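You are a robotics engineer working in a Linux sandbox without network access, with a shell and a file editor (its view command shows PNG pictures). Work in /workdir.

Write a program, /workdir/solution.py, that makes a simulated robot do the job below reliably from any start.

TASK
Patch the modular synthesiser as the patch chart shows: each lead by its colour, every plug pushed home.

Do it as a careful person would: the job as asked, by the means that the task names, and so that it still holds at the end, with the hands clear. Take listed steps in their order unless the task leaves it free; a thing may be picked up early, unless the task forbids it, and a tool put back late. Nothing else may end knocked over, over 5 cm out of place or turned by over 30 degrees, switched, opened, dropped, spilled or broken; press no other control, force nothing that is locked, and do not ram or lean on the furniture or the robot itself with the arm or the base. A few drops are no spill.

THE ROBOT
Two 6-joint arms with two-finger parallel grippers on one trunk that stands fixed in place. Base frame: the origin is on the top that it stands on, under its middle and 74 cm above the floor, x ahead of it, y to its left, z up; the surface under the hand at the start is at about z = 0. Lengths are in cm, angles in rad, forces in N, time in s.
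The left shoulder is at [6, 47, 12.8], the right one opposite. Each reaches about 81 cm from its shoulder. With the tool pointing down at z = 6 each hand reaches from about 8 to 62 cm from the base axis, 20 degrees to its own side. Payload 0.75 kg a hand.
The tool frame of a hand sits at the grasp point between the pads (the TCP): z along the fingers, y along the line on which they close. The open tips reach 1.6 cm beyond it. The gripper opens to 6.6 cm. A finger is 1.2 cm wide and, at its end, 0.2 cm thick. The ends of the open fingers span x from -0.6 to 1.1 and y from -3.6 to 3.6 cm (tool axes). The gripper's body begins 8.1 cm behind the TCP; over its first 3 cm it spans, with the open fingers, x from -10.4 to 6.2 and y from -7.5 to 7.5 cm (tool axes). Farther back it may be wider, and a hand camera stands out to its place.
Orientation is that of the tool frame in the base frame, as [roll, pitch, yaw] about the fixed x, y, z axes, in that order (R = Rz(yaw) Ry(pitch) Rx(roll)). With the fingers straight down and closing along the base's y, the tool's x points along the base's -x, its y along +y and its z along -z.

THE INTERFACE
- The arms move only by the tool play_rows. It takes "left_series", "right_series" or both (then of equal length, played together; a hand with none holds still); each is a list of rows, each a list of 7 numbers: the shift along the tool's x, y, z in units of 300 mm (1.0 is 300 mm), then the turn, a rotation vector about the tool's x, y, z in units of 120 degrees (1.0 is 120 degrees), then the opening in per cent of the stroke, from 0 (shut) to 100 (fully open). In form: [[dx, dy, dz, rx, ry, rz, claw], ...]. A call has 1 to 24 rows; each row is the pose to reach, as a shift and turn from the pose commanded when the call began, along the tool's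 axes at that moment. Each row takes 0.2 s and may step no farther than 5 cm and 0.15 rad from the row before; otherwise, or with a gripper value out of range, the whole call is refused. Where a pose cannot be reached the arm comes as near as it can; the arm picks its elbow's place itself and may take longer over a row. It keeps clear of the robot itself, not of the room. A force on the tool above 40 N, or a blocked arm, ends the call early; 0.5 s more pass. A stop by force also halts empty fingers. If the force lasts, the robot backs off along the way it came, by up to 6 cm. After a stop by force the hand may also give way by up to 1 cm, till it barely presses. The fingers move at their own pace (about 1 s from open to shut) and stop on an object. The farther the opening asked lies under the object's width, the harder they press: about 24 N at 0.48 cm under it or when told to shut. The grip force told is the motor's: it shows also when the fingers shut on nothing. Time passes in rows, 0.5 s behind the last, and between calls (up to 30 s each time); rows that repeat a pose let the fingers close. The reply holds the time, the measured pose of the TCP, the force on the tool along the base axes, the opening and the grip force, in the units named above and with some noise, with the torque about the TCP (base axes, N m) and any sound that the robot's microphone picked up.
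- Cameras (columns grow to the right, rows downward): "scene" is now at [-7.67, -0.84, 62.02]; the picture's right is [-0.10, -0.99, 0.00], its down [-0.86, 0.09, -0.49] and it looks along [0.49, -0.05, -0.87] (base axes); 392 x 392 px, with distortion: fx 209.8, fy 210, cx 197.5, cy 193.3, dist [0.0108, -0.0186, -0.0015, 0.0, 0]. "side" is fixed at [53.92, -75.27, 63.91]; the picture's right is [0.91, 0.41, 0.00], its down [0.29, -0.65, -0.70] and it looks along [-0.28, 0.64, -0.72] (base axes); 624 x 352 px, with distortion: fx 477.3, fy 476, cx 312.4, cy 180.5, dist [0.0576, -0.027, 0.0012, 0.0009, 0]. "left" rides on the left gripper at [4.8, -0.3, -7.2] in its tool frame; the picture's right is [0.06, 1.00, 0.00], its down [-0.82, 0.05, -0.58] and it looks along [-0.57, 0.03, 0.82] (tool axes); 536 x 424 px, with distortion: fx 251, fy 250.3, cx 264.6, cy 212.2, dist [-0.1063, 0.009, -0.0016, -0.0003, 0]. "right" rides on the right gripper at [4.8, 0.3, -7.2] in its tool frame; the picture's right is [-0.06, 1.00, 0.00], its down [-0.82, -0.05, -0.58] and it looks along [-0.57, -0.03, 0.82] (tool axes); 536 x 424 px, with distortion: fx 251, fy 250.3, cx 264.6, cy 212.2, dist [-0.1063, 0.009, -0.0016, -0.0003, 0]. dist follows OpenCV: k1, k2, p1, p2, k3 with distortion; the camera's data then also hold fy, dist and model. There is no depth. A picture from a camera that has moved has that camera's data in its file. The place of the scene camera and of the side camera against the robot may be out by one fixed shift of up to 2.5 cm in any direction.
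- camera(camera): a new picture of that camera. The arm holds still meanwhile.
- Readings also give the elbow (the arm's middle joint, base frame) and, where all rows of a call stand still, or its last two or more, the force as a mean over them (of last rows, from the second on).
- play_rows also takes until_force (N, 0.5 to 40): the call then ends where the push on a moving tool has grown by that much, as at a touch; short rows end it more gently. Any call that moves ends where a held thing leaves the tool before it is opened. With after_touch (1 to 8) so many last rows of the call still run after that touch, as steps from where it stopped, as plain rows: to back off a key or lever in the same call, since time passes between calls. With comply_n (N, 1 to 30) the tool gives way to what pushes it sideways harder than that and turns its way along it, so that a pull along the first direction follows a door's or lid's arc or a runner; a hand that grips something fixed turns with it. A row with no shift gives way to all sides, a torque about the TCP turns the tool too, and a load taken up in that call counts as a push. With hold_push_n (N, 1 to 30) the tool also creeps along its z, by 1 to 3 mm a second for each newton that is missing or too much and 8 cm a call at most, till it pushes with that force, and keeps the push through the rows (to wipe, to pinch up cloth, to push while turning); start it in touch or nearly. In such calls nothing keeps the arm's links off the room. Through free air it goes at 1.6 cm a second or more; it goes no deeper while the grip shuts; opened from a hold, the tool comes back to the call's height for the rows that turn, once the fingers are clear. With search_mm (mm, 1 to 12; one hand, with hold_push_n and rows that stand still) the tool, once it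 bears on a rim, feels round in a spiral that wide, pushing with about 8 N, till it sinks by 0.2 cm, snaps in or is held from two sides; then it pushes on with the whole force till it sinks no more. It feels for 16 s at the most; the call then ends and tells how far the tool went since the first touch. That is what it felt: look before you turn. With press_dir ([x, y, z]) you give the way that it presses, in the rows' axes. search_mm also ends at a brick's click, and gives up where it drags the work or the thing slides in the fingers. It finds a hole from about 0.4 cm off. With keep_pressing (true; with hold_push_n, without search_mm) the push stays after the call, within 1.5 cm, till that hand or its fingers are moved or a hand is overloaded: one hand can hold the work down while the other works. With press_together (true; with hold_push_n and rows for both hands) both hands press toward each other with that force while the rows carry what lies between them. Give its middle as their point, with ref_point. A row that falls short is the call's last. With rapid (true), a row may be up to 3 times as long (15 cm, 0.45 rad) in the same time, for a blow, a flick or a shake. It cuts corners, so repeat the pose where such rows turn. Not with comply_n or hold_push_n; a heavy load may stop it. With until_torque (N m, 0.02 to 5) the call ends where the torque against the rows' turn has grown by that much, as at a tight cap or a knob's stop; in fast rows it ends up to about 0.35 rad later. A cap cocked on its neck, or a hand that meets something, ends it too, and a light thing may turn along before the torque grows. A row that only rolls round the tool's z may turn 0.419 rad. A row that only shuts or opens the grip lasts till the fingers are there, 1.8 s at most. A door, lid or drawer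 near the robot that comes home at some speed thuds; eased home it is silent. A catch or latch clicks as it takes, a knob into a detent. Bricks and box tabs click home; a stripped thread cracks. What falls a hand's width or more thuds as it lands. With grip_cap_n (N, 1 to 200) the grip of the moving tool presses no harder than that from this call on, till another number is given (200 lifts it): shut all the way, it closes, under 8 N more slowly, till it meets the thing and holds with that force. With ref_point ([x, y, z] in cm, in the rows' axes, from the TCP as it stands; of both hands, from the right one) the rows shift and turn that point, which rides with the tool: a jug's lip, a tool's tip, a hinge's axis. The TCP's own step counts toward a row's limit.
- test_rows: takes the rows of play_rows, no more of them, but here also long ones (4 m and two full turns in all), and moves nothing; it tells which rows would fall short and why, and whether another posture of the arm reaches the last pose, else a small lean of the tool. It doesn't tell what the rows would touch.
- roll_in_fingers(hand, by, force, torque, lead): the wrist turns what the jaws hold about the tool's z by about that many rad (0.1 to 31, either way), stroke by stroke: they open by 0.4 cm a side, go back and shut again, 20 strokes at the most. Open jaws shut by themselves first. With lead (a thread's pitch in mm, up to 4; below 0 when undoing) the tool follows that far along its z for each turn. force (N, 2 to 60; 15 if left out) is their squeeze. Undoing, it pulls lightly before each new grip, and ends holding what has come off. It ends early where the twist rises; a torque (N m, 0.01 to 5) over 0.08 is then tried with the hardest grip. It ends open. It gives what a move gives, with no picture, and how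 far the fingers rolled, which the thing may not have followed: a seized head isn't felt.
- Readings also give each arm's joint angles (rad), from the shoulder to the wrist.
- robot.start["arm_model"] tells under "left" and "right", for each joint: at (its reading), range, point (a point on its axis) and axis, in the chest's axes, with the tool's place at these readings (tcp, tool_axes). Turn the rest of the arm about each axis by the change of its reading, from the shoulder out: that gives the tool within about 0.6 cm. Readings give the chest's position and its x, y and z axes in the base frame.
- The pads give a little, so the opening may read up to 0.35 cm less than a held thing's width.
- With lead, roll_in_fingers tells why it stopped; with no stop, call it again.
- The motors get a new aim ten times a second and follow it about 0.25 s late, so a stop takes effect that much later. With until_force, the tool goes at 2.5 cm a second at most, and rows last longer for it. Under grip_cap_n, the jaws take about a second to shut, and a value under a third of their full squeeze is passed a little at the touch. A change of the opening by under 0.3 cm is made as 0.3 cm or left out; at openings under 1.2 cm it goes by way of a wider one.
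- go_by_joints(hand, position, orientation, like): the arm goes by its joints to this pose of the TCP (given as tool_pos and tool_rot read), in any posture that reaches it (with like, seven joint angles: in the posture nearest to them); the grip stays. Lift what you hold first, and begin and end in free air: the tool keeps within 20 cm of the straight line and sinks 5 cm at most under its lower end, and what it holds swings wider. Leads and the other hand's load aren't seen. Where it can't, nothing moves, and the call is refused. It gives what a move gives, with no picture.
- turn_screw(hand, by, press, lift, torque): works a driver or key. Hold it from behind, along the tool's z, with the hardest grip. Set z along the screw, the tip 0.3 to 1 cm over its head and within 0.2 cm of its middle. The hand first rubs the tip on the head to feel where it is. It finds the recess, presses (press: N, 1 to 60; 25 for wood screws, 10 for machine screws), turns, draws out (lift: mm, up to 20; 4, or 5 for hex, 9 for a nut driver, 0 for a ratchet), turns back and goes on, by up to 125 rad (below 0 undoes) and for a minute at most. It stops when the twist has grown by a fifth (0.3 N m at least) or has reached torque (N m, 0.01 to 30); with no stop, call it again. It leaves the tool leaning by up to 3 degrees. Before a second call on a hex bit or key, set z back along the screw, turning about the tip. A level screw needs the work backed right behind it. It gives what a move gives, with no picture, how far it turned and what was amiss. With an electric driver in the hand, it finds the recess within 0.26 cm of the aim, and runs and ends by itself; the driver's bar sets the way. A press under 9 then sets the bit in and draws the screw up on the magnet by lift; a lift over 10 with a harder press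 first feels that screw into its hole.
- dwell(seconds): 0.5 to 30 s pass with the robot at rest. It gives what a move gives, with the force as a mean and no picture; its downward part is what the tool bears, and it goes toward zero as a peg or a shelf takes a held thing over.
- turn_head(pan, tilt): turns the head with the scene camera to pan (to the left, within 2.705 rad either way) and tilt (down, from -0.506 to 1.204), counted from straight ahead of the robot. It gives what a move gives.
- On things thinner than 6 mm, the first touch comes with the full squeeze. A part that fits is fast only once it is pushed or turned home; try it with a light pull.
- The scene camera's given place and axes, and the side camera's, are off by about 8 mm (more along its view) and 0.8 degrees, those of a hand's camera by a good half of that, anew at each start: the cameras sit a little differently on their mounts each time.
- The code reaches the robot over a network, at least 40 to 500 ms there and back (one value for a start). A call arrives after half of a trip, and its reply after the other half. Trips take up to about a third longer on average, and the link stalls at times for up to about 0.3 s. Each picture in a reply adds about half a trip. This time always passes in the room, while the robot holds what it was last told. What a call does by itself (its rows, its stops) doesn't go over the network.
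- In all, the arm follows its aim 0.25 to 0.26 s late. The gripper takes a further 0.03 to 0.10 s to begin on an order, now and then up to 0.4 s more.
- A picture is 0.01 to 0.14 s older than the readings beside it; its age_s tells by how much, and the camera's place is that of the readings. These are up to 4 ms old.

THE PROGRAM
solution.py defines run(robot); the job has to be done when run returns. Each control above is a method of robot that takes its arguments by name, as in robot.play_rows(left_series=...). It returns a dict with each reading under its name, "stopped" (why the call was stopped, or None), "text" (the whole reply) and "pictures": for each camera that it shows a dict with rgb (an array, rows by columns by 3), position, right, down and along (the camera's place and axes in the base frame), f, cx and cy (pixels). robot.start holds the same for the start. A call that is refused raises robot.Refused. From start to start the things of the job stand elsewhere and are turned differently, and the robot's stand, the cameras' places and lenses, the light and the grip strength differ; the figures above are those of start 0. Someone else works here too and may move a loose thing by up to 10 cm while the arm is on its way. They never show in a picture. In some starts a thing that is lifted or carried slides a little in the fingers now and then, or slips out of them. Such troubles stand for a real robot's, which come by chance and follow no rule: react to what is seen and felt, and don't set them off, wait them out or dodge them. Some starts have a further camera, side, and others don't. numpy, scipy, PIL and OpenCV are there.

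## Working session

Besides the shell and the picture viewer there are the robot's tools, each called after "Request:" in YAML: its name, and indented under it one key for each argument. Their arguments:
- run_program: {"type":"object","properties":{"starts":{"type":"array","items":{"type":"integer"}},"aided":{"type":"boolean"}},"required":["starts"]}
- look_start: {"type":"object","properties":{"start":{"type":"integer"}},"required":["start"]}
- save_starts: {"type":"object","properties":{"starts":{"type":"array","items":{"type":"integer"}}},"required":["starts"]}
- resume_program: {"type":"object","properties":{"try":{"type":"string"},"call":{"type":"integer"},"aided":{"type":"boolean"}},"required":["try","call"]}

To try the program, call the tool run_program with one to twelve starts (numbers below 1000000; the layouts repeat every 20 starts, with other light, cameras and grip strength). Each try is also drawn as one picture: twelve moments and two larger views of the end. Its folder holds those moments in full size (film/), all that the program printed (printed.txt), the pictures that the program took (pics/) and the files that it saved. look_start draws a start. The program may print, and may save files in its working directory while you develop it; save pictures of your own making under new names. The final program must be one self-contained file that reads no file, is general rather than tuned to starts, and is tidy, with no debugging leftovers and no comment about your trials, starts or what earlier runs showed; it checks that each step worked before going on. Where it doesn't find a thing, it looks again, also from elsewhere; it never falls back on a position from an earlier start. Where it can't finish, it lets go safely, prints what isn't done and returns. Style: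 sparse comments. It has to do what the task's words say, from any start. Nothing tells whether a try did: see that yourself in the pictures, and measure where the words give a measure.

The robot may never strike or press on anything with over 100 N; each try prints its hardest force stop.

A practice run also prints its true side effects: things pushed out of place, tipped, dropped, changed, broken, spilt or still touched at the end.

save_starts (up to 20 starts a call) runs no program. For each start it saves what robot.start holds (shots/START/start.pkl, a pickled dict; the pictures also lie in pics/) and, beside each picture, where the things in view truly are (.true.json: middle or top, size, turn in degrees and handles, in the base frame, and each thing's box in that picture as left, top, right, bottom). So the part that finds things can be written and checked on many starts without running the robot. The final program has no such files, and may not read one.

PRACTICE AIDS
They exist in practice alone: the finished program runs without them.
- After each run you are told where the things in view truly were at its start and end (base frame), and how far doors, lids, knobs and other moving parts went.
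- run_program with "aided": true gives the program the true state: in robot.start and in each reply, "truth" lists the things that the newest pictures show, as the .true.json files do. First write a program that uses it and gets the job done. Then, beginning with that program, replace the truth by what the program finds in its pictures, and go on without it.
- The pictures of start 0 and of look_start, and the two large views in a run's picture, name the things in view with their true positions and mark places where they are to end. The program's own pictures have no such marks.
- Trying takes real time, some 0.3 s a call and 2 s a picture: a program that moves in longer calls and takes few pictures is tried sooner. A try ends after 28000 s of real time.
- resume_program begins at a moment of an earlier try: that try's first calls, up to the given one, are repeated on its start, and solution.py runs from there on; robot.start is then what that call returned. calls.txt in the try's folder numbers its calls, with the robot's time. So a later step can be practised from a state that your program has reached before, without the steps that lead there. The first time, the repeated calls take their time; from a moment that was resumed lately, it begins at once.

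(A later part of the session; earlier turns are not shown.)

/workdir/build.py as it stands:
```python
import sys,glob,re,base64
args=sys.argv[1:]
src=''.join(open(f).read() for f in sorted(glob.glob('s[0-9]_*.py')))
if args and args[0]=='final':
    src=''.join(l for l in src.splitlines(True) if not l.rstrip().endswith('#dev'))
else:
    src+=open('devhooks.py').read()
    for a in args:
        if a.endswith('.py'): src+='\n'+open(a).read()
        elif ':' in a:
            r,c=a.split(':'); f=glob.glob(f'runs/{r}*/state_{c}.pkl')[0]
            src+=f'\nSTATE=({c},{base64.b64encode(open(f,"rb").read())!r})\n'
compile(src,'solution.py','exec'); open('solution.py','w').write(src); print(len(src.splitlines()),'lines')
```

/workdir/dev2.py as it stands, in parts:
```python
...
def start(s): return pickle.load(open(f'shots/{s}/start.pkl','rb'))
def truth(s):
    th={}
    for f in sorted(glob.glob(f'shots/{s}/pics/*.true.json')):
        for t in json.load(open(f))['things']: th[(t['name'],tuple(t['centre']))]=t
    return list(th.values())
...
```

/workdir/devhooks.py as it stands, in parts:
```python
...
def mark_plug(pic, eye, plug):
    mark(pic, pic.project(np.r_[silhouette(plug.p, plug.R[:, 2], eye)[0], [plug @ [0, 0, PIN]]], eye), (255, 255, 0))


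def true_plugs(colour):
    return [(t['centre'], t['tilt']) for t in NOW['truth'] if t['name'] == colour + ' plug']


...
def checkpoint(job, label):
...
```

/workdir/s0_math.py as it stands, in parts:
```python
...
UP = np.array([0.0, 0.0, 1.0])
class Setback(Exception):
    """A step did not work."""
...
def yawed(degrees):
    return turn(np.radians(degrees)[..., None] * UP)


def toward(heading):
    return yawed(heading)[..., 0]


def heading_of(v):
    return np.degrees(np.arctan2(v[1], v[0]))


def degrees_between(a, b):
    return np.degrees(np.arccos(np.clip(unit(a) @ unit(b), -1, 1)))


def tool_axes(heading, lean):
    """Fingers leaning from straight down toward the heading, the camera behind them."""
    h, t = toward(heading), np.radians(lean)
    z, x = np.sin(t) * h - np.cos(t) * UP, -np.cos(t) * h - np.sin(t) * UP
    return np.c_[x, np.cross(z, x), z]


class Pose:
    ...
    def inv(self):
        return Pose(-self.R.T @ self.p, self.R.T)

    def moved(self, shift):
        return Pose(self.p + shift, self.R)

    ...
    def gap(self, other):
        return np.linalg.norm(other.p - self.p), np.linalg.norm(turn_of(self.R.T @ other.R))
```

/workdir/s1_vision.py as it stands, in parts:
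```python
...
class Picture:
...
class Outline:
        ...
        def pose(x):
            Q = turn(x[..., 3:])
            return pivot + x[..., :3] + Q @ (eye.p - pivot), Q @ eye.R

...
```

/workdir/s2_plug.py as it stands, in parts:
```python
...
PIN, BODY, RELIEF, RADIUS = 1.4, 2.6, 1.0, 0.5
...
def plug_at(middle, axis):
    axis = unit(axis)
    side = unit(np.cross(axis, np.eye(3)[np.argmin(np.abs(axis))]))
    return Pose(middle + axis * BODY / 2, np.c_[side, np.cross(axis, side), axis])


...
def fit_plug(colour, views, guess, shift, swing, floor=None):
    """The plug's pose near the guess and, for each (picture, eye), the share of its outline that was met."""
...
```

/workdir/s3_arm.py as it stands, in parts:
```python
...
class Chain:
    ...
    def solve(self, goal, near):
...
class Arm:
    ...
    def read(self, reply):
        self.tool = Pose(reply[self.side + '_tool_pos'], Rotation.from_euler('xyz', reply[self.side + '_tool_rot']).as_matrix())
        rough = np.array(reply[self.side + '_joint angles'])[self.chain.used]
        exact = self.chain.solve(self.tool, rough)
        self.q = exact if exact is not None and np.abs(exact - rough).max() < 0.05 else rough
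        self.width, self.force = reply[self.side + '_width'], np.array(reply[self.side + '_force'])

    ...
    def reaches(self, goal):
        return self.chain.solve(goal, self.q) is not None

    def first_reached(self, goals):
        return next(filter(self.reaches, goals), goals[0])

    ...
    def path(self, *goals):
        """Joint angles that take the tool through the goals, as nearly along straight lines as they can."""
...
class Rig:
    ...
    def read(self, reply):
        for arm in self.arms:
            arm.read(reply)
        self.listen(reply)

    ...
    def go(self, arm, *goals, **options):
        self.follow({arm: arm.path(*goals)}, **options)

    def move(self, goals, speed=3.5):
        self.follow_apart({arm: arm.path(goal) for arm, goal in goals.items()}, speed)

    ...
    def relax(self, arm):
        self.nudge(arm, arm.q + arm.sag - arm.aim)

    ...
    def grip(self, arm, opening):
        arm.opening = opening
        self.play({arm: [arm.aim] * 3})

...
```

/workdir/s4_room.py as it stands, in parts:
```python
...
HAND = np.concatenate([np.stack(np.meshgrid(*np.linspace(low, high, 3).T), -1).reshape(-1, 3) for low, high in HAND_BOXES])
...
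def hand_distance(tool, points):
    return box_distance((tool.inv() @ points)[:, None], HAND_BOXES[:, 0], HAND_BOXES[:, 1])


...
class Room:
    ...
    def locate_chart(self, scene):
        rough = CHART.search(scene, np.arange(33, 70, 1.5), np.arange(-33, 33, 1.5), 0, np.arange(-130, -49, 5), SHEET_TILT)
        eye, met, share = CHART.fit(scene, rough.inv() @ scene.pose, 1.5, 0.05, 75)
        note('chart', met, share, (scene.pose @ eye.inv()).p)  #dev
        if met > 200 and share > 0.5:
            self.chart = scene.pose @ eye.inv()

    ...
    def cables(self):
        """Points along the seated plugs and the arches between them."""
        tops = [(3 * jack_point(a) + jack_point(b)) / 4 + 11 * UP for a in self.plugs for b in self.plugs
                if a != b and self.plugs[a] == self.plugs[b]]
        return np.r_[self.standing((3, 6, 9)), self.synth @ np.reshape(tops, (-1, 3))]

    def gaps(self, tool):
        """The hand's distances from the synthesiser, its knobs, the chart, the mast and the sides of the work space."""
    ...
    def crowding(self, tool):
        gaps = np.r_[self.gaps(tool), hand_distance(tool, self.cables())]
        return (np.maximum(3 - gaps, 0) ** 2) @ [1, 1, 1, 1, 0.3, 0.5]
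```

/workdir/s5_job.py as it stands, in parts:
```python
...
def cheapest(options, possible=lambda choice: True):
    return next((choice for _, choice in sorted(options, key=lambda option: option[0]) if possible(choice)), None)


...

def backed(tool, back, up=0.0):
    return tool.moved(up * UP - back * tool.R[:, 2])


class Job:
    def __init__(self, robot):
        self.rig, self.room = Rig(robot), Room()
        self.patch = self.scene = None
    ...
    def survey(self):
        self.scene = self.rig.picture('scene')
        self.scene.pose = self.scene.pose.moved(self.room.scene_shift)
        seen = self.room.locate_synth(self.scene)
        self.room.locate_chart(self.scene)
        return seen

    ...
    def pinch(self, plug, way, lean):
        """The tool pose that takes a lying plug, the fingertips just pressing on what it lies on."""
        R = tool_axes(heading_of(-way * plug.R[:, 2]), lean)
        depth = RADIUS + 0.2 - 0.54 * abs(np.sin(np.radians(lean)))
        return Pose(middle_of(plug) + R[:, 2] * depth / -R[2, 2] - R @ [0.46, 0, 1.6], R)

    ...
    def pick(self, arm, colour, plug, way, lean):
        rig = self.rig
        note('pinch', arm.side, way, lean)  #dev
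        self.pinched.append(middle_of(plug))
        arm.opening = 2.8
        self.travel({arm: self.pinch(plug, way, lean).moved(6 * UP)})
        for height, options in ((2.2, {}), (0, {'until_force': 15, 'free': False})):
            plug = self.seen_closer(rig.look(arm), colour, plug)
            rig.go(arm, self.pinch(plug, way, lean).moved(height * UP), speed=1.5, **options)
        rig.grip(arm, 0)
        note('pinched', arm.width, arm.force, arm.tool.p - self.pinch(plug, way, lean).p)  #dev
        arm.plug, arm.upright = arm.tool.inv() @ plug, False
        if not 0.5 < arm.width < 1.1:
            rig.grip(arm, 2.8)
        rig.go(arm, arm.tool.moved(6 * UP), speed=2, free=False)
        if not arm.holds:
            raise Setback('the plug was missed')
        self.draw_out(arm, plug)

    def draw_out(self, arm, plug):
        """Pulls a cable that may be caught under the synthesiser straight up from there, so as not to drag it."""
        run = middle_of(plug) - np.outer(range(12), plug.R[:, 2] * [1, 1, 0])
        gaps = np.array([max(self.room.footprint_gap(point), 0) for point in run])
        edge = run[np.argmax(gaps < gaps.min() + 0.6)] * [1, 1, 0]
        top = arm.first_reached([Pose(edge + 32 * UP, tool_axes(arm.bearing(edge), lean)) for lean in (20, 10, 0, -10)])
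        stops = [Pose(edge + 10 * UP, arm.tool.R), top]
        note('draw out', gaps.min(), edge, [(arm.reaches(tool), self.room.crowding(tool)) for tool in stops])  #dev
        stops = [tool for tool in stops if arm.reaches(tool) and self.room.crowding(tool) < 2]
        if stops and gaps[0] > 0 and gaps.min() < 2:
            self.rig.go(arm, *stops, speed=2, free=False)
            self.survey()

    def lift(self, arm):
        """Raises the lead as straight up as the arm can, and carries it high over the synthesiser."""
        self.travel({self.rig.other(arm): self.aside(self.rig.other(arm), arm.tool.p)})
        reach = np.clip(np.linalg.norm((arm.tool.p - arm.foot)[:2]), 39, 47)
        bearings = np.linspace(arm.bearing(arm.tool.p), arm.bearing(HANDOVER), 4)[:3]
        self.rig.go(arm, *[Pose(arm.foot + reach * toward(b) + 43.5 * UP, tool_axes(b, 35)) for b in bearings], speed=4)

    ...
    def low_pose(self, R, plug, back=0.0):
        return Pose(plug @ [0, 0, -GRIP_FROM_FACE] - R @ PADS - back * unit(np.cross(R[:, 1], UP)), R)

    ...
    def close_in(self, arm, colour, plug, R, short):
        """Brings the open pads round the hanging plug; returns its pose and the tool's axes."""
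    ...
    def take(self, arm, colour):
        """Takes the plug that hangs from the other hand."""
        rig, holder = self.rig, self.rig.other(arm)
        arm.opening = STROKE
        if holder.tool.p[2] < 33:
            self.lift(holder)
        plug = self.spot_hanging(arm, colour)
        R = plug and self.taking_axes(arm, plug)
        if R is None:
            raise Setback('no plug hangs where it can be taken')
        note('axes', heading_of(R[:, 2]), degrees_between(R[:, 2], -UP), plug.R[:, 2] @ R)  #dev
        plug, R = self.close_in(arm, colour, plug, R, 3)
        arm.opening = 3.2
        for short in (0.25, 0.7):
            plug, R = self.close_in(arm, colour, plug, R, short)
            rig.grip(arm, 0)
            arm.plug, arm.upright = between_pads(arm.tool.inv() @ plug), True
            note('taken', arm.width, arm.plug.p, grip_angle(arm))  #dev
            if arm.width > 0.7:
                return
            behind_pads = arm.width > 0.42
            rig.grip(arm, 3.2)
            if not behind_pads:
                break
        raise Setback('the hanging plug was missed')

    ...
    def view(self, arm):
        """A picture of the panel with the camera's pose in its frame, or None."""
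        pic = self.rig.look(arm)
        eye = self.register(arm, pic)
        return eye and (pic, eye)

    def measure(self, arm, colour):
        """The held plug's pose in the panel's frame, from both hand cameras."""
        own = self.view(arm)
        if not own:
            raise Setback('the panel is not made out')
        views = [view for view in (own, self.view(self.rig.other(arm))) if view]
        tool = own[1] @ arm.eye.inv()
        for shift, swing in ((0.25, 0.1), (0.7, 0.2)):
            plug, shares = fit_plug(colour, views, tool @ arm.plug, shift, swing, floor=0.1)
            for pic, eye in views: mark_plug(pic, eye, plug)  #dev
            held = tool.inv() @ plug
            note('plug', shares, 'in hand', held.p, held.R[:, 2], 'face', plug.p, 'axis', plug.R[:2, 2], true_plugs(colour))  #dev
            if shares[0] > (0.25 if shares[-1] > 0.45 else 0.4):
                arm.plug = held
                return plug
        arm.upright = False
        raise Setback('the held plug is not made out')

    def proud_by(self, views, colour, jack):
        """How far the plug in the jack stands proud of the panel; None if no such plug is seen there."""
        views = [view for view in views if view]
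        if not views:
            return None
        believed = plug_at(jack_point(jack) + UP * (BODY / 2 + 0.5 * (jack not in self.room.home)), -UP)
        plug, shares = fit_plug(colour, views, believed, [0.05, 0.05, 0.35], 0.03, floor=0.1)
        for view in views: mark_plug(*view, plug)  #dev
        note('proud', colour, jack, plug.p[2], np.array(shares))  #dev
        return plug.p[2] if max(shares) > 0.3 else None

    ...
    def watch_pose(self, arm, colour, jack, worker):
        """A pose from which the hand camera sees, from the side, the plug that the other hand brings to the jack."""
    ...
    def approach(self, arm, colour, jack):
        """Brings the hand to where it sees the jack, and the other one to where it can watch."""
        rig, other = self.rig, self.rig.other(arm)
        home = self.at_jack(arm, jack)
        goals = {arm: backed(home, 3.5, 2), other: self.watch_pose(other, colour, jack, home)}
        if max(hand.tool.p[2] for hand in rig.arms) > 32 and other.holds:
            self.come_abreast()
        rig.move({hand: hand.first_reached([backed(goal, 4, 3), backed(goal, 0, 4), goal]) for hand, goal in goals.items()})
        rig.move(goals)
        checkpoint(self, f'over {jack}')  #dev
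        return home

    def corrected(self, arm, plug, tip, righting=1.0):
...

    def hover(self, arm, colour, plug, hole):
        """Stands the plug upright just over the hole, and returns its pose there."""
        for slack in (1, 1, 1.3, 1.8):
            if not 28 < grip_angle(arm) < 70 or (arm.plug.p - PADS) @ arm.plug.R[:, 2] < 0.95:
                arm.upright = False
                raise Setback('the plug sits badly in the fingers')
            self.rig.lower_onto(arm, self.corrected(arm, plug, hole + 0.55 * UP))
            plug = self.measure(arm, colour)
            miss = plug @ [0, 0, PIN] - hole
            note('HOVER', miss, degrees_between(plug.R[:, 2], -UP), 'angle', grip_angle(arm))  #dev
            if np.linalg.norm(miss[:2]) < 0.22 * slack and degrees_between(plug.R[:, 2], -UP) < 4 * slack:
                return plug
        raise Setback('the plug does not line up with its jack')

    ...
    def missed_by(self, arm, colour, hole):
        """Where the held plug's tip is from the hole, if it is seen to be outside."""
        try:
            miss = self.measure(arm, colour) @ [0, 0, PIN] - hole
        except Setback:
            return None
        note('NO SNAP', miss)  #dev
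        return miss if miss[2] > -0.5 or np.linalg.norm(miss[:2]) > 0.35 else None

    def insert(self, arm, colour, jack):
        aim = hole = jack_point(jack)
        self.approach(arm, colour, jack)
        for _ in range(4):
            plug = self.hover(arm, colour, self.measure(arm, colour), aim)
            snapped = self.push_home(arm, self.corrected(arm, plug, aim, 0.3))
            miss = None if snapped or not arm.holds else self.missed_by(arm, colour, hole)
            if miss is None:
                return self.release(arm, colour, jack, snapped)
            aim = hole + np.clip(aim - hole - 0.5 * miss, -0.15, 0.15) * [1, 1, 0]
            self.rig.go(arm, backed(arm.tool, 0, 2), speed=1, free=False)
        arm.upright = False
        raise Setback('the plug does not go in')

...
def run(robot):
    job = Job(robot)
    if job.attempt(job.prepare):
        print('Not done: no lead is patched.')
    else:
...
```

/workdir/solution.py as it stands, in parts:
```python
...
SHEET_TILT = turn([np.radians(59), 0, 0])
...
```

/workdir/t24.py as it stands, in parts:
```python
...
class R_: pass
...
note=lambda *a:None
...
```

View /workdir/v/a.png

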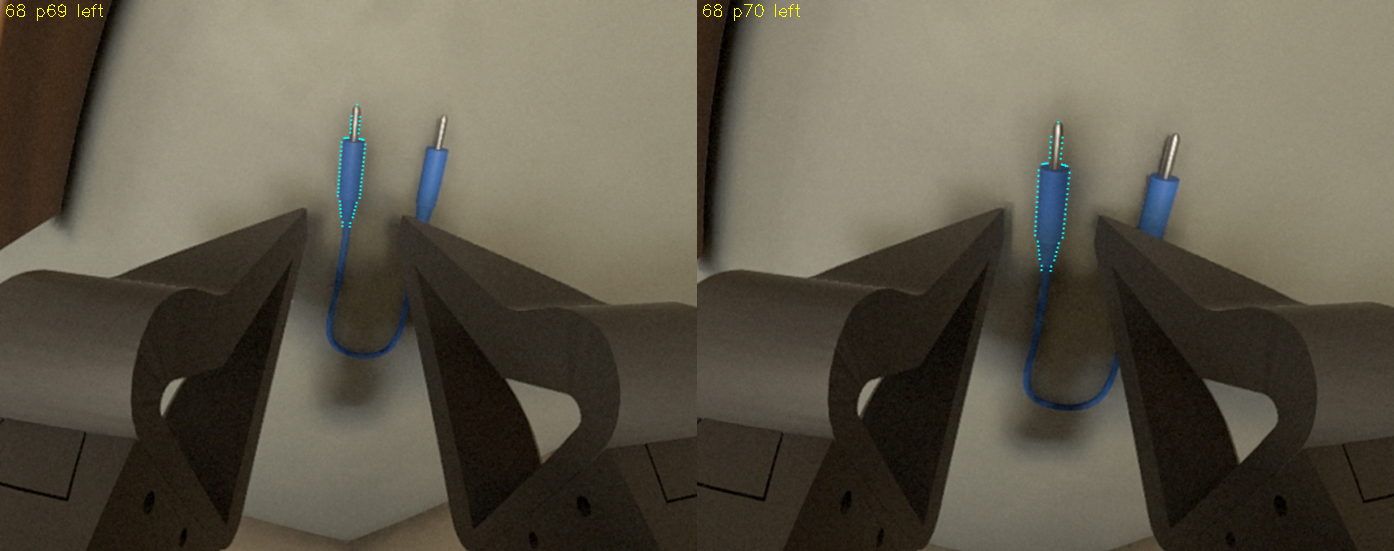

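```bash
cd /workdir && mkdir -p old/v30 && cp s[0-9]_*.py old/v30/ && python3 - <<'EOF'
s=open('s5_job.py').read()
def rep(a,b):
    global s
    assert s.count(a)==1,a
    s=s.replace(a,b)
rep("""        rig.grip(arm, 0)
        note('pinched', arm.width, arm.force, arm.tool.p - self.pinch(plug, way, lean).p)  #dev
        arm.plug, arm.upright = arm.tool.inv() @ plug, False
""","""        note('touched', arm.force)  #dev
        rig.relax(arm)
        arm.plug, arm.upright = arm.tool.inv() @ plug, False
        rig.grip(arm, 0)
        note('pinched', arm.width, arm.force, arm.tool.p - self.pinch(plug, way, lean).p)  #dev
""")
a=s.index("        edge = run[np.argmax"); b=s.index("    def lift(self")
s=s[:a]+'''        if gaps[0] == 0 or gaps.min() > 2:
            return
        edge = run[np.argmax(gaps < gaps.min() + 0.6)] * [1, 1, 0]
        options = []
        for swing, lean in product(range(-90, 91, 30), range(-60, 61, 15)):
            R = tool_axes(heading_of(-arm.tool.R[:, 0]) + swing, lean)
            stops = [Pose(edge + height * UP, R) for height in (12, 22, 32)]
            kink = degrees_between(R @ arm.plug.R[:, 2], UP)
            options.append(((kink / 35) ** 2 + (swing / 70) ** 2 + 3 * self.room.crowding(stops[0]), stops))
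        stops = cheapest(options, lambda stops: all(map(arm.reaches, stops)))
        note('draw out', gaps.min(), edge, stops and (heading_of(-stops[0].R[:, 0]), degrees_between(stops[0].R @ arm.plug.R[:, 2], UP)))  #dev
        if stops:
            self.rig.go(arm, *stops, speed=2, free=False)
            self.survey()

'''+s[b:]
rep("""        plug, R = self.close_in(arm, colour, plug, R, 3)
""","""        wide = [self.low_pose(axes, plug, 9.5) for axes in (arm.tool.R, R)]
        wide = [tool for tool in wide if arm.reaches(tool) and self.room.gaps(tool).min() > 1.5]
        if wide and arm.tool.gap(wide[-1])[1] > 0.7:
            note('wide turn', len(wide))  #dev
            rig.go(arm, *wide, speed=3)
        plug, R = self.close_in(arm, colour, plug, R, 3)
""")
a=s.index("    def measure(self"); b=s.index("    def proud_by(")
s=s[:a]+'''    def measure(self, arm, colour):
        """The held plug's pose in the panel's frame, and whether the other hand's camera has seen it too."""
        own = self.view(arm)
        if not own:
            raise Setback('the panel is not made out')
        views = [view for view in (own, self.view(self.rig.other(arm))) if view]
        tool = own[1] @ arm.eye.inv()
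        fits = []
        for shift, swing in ((0.25, 0.1), (0.7, 0.2)):
            plug, shares = fit_plug(colour, views, tool @ arm.plug, shift, swing, floor=0.1)
            near, far = shares[0], sum(shares[1:])
            note('plug', shares, 'in hand', (tool.inv() @ plug).p, (tool.inv() @ plug).R[:, 2], 'face', plug.p, 'axis', plug.R[:2, 2], true_plugs(colour))  #dev
            if near > (0.25 if far > 0.4 else 0.4):
                fits.append((-near - 2 * far, (plug, far > 0.2)))
                if far > 0.25:
                    break
        if not fits:
            arm.upright = False
            raise Setback('the held plug is not made out')
        plug, watched = cheapest(fits)
        for pic, eye in views: mark_plug(pic, eye, plug)  #dev
        arm.plug = tool.inv() @ plug
        return plug, watched

'''+s[b:]
rep("""        rig.move({hand: hand.first_reached([backed(goal, 4, 3), backed(goal, 0, 4), goal]) for hand, goal in goals.items()})
        rig.move(goals)
        checkpoint(self, f'over {jack}')  #dev
        return home
""","""        rig.move({hand: held_off(hand, goal) for hand, goal in goals.items()})
        rig.move(goals)
        checkpoint(self, f'over {jack}')  #dev
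        return home

    def watched_plug(self, arm, colour, jack):
        \"\"\"The held plug's pose; the other hand moves on if something hides the plug from it.\"\"\"
        other = self.rig.other(arm)
        plug, watched = self.measure(arm, colour)
        for _ in range(2):
            if not watched:
                goal = self.watch_pose(other, colour, jack, arm.tool)
                note('WATCH ANEW')  #dev
                self.rig.go(other, held_off(other, other.tool), held_off(other, goal), goal, speed=3)
                plug, watched = self.measure(arm, colour)
        return plug
""")
rep("""def backed(tool, back, up=0.0):
    return tool.moved(up * UP - back * tool.R[:, 2])
""","""def backed(tool, back, up=0.0):
    return tool.moved(up * UP - back * tool.R[:, 2])


def held_off(arm, tool):
    return arm.first_reached([backed(tool, 4, 3), backed(tool, 0, 4), tool])
""")
rep("""    def hover(self, arm, colour, plug, hole):
        \"\"\"Stands the plug upright just over the hole, and returns its pose there.\"\"\"
""","""    def hover(self, arm, colour, jack, hole):
        \"\"\"Stands the plug upright just over the hole, and returns its pose there.\"\"\"
        plug, _ = self.measure(arm, colour)
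""")
rep("""            plug = self.measure(arm, colour)
            miss = plug @""","""            plug = self.watched_plug(arm, colour, jack)
            miss = plug @""")
rep("miss = self.measure(arm, colour) @ [0, 0, PIN] - hole","miss = self.measure(arm, colour)[0] @ [0, 0, PIN] - hole")
rep("plug = self.hover(arm, colour, self.measure(arm, colour), aim)","plug = self.hover(arm, colour, jack, aim)")
open('s5_job.py','w').write(s)
EOF
cat t24.py t25.py | head -60
```

```text
exec(open('dev2.py').read())
class R_: pass
def mkjob(s):
    r=R_(); r.start=start(s); job=Job(r); T=truth(s)
    sy=[t for t in T if 'synthes' in t['name']][0]; job.room.synth=Pose([*sy['centre'][:2],5],yawed(sy['yaw']))
    sc=Picture(r.start['pictures']['scene']); job.room.locate_chart(sc)
    return job,T
note=lambda *a:None
if __name__=='__main__':
  ORDER={'red':[(0,0),(1,0)],'yellow':[(0,1),(2,0)],'blue':[(1,1),(3,0)],'green':[(3,1),(4,0)],'purple':[(2,1),(4,1)]}
  for s in range(20):
    job,T=mkjob(s); out=[]
    if job.room.chart is None: print(s,'no chart'); continue
    for c in HUES:
        P=[t['centre'] for t in T if t['name']==c+' plug']
        if P:
            tg=np.mean(P,0); arm=job.rig.left if tg[1]>0 else job.rig.right
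            tool=job.viewpoint(arm,tg); eye=tool@arm.eye
            px=Picture(start(s)['pictures'][arm.side]).project(tg,eye)
            out.append(f"{c[0]} {degrees_between(tg-eye.p,-UP):.0f}d h{heading_of(-tool.R[:,0]):.0f} row{px[1]:.0f} cr{job.room.crowding(tool):.1f}")
        for j in ORDER[c]: job.room.plugs[j]=c
    print(s,' | '.join(out))
exec(open('t24.py').read().split("if __name__")[0])
for s in range(20):
    r=R_(); r.start=start(s); job=Job(r); T=truth(s)
    sy=[t for t in T if 'synthes' in t['name']][0]; job.room.synth=Pose([*sy['centre'][:2],5],yawed(sy['yaw']))
    job.room.locate_chart(Picture(r.start['pictures']['scene']))
    if job.room.chart is None: job.room.chart=Pose([50,-5,0],yawed(-90)@SHEET_TILT)
    for c in ('red','yellow'):
        lead=[t for t in T if t['name']==c+' synth lead']
        for p in [t for t in T if t['name']==c+' plug'] if lead else []:
            m=np.array(p['centre']); d=toward(p['yaw']+90); d*=np.sign(d@(np.array(lead[0]['centre'])-m))
            plug=plug_at(m,-d); arm=job.rig.left if m[1]>0 else job.rig.right
            arm.tool=job.pinch(plug,1,0).moved(6*UP)
            got=[]
            note=lambda *a: got.append(a) if a[0]=='draw out' else None
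            job.rig.go=lambda *a,**k: got.append('GO'); job.survey=lambda:0
            job.draw_out(arm,plug)
            if got[0][1]<2: print(s,c,round(got[0][1],1),got[0][2].round(0),[(a,round(float(b),1)) for a,b in got[0][3]],got[1:])
        job.room.plugs={(0,0):'red',(1,0):'red'}
```

```bash
cd /workdir && cat > t25.py <<'EOF'
exec(open('t24.py').read().split("if __name__")[0])
np.set_printoptions(precision=1)
for s in range(20):
    r=R_(); r.start=start(s); job=Job(r); T=truth(s)
    sy=[t for t in T if 'synthes' in t['name']][0]; job.room.synth=Pose([*sy['centre'][:2],5],yawed(sy['yaw']))
    job.room.locate_chart(Picture(r.start['pictures']['scene']))
    if job.room.chart is None: job.room.chart=Pose([50,-5,0],yawed(-90)@SHEET_TILT)
    for c in ('red','yellow'):
        lead=[t for t in T if t['name']==c+' synth lead']
        for p in [t for t in T if t['name']==c+' plug'] if lead else []:
            m=np.array(p['centre']); d=toward(p['yaw']+90); d*=np.sign(d@(np.array(lead[0]['centre'])-m))
            plug=plug_at(m,-d); arm=job.rig.left if m[1]>0 else job.rig.right
            arm.plug=job.pinch(plug,1,0).inv()@plug
            arm.tool=job.pinch(plug,1,0).moved(6*UP); arm.q=arm.chain.solve(arm.tool,arm.chain.zero)
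            if arm.q is None: print(s,c,'unreachable'); arm.q=arm.chain.zero; continue
            got=[]; h0=heading_of(-arm.tool.R[:,0])
            note=lambda *a: got.append(a) if a[0]=='draw out' else None
            def go(arm,*goals,**k):
                P=arm.path(*goals); T=[arm.chain.pose(q) for q in P]
                got.append((len(P),np.min([job.room.gaps(t) for t in T],0),round(min(hand_distance(t,job.room.cables()) for t in T)),np.abs(P[-1]-P[0]),round(min((t@HAND)[:,2].min() for t in T))))
                arm.q,arm.tool=P[-1],T[-1]
            job.rig.go=go; job.survey=lambda:0; job.travel=lambda g:0
            job.draw_out(arm,plug)
            if got:
                job.lift(arm); print(s,c,round(got[0][1],1),got[0][2].round(0),round(h0),np.round(got[0][3]) if got[0][3] else None,*got[1:])
        job.room.plugs={(0,0):'red',(1,0):'red'}
EOF
time python3 t25.py | sed 's/array//g'
```

```text
0 yellow unreachable
1 yellow 0.9 [ 22. -16.   0.] 29 [-31.  30.] (16, ([ 3.2,  2.7, 16.4, 13.1, 20.5]), 16, ([0.7, 0.2, 0.8, 1. , 0.9, 0.5]), 6) (13, ([23.2, 21.4, 26.7, 18. , 26.6]), 24, ([0.6, 0.2, 0.4, 1. , 0.4, 1.4]), 28)
1 yellow unreachable
4 red 0.0 [27.  8.  0.] -31 [29. 30.] (16, ([ 3.3,  3.9, 11.8, 11.7, 28.2]), 102, ([0.5, 0.3, 0.9, 1.1, 0.9, 0.8]), 6) (16, ([23.3, 21.6, 22.6, 17.8, 32.3]), 123, ([0.5, 0.3, 0.2, 1.1, 0.4, 1.5]), 28)
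4 red 0.0 [26.  5.  0.] -32 [28. 45.] (15, ([ 5.7,  4.9, 14.5,  8.9, 33.2]), 102, ([0.4, 0.3, 1.1, 0.8, 0.9, 0.9]), 6) (15, ([26.3, 24.8, 25.4, 16.9, 35.8]), 125, ([0.4, 0.3, 0. , 0.8, 0.3, 1.7]), 31)
7 yellow 0.0 [ 21. -14.   0.] -19 [-49.  30.] (17, ([ 4.4,  5.3, 17. ,  8.8, 18.8]), 16, ([0.7, 0.2, 0.2, 1. , 0.5, 0.2]), 6) (14, ([23.4, 22. , 27.7, 17.5, 24.3]), 26, ([0.6, 0. , 0.6, 1. , 0.1, 1.5]), 28)
7 yellow 1.0 [ 20. -17.   0.] -19 [-19.  30.] (16, ([ 3.2,  3. , 14.6, 10.3, 21.4]), 17, ([0.7, 0.1, 0.6, 1. , 1. , 0.4]), 6) (12, ([23.2, 21.4, 25.3, 17.6, 27.5]), 25, ([0.6, 0.2, 0.4, 1. , 0.5, 1.3]), 28)
8 yellow 1.7 [ 25. -19.   0.] 11 [-49.  30.] (16, ([ 6. ,  7.7,  9.5, 14.3, 13.5]), 22, ([0.8, 0.1, 0.6, 1. , 0.8, 0.4]), 6) (15, ([25.4, 24.9, 19.6, 19.7, 19. ]), 30, ([0.7, 0. , 0.6, 1. , 0.2, 1.4]), 28)
8 yellow unreachable
9 red 1.7 [26. 14.  0.] 9 [39. 30.] (16, ([ 6.4,  6.9, 19.9, 11.7, 20.2]), 102, ([0.7, 0. , 0.5, 1. , 0.8, 0. ]), 6) (15, ([24.7, 24. , 29.5, 19.1, 26. ]), 124, ([0.6, 0.3, 0.3, 1. , 0.3, 1.4]), 28)
10 red 0.0 [22. 19.  0.] 16 [46. 30.] (16, ([ 5.7,  6.2, 12.6, 11.3, 14.2]), 102, ([0.8, 0.1, 0.4, 1. , 0.7, 0.2]), 6) (15, ([24.2, 23.3, 21.4, 18.7, 19.8]), 124, ([0.7, 0. , 0.6, 1. , 0.2, 1.4]), 28)
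10 yellow 0.1 [ 35. -13.   0.] 33 [-57.  30.] (17, ([ 3.4,  4.3,  4.6, 21.1, 18.6]), 21, ([0.5, 0.1, 0.7, 1.1, 0.6, 1.2]), 6) (18, ([26.1, 24.6, 15. , 20.6, 23.9]), 29, ([0.7, 0.1, 0.4, 1.1, 0.1, 1.6]), 28)
11 red unreachable
11 yellow 1.0 [ 29. -12.   0.] -23 [-23.  30.] (15, ([ 3.6,  4.6, 12.9, 11.3, 26.2]), 15, ([0.6, 0.2, 0.7, 1.1, 1. , 0.2]), 6) (15, ([23.3, 21.7, 23.2, 18.9, 29.3]), 26, ([0.6, 0.5, 0. , 1.1, 0.5, 1.4]), 28)
12 red 2.0 [30. 17.  0.] -10 [50. 30.] (16, ([ 4. ,  9.8, 14.9, 20.9, 15.4]), 102, ([0.5, 0. , 0.5, 1. , 0.7, 0.7]), 6) (15, ([26.5, 26.5, 24.7, 20.5, 20.9]), 125, ([0.7, 0.2, 0.4, 1. , 0.2, 1.4]), 28)
12 yellow 0.0 [ 18. -15.   0.] 39 [-21.  45.] (14, ([ 5.2,  5.4, 18. , 12.1, 22.3]), 16, ([0.6, 0.2, 0.9, 0.8, 0.9, 0.7]), 6) (13, ([26.3, 25. , 28.1, 16.7, 29.6]), 25, ([0.5, 0.1, 0.3, 0.8, 0.4, 1.4]), 31)
12 yellow unreachable
13 yellow 0.0 [ 28. -15.   0.] -6 [-36.  30.] (16, ([ 3.3,  3.7, 10.5, 15. , 20. ]), 15, ([0.6, 0.1, 0.6, 1. , 0.9, 0.1]), 6) (15, ([23.3, 21.5, 20.7, 19.6, 25.9]), 25, ([0.6, 0.3, 0.2, 1. , 0.4, 1.4]), 28)
13 yellow 0.0 [ 27. -19.   0.] -6 [-36.  30.] (15, ([ 5.3,  6.1, 10.7, 16.4, 16.4]), 19, ([0.7, 0.1, 0.6, 1. , 0.9, 0.1]), 6) (14, ([23.6, 22.4, 20.9, 20.1, 22.3]), 28, ([0.7, 0.2, 0.3, 1. , 0.4, 1.3]), 28)
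14 red 1.7 [36. 20.  0.] -16 [44. 30.] (15, ([ 3.4,  6.3, 14.2, 24.2, 13.8]), 102, ([0.5, 0.3, 0.9, 1. , 1. , 0.9]), 6) (17, ([25.4, 24.9, 23.9, 22.2, 19.4]), 125, ([0.8, 0.4, 0.1, 1. , 0.5, 1.4]), 28)
15 red 0.0 [26. 11.  0.] -20 [40. 30.] (16, ([ 4.9,  6. , 14.3, 12.1, 22.9]), 103, ([0.6, 0.1, 0.6, 1. , 0.7, 0.6]), 6) (15, ([23.7, 22.6, 23.9, 18.4, 28.7]), 124, ([0.6, 0.2, 0.3, 1. , 0.2, 1.5]), 28)
15 red 0.0 [26.  8.  0.] -20 [40. 30.] (16, ([ 3.4,  4.3, 13. ,  9.7, 26.7]), 102, ([0.6, 0.1, 0.6, 1. , 0.6, 0.6]), 6) (14, ([23.3, 21.6, 22.4, 17.4, 32.4]), 123, ([0.5, 0.2, 0.4, 1. , 0.2, 1.5]), 28)
16 yellow 0.0 [ 22. -14.   0.] 13 [-47.  30.] (17, ([ 4.3,  5.6, 19.9, 11.2, 18.7]), 18, ([0.6, 0.1, 0.4, 1. , 0.6, 0.4]), 6) (13, ([23.4, 22.1, 30.2, 17.8, 24.3]), 27, ([0.6, 0. , 0.6, 1. , 0.1, 1.5]), 28)
16 yellow 0.0 [ 26. -17.   0.] 13 [-47.  30.] (16, ([ 3.9,  5.7, 15.9, 14. , 16.1]), 19, ([0.7, 0.1, 0.6, 1. , 0.8, 0.5]), 6) (15, ([23.8, 23.2, 26.1, 19.6, 21.7]), 28, ([0.7, 0.1, 0.5, 1. , 0.2, 1.4]), 28)
17 red 0.0 [23. 14.  0.] -38 [22. 30.] (15, ([ 5.2,  6.1, 19.1, 14.3, 22.9]), 103, ([0.6, 0.3, 0.9, 1. , 1. , 0.8]), 6) (12, ([23.6, 22.4, 29.2, 18.2, 28.2]), 124, ([0.6, 0.3, 0.2, 1. , 0.5, 1.3]), 28)
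17 red 0.9 [22. 11.  0.] -38 [22. 30.] (16, ([ 3.3,  3.5, 19. , 10.9, 25.8]), 103, ([0.6, 0.3, 0.9, 1. , 0.9, 0.7]), 6) (13, ([23.2, 21.5, 29.4, 17.2, 29.7]), 123, ([0.5, 0.4, 0.2, 1. , 0.4, 1.4]), 28)
17 yellow 0.9 [ 20. -19.   0.] -39 [-39.  30.] (17, ([ 4.8,  6.2, 16. , 11.9, 15.2]), 16, ([0.8, 0.2, 0.3, 1. , 0.8, 0.6]), 6) (13, ([24.1, 23.1, 26.4, 18. , 21. ]), 29, ([0.7, 0. , 0.6, 1. , 0.3, 1.4]), 28)
18 red unreachable
real	0m8.261s
user	0m8.111s
sys	0m0.757s
```

```bash
cd /workdir && python3 build.py
```

```text
1739 lines
```

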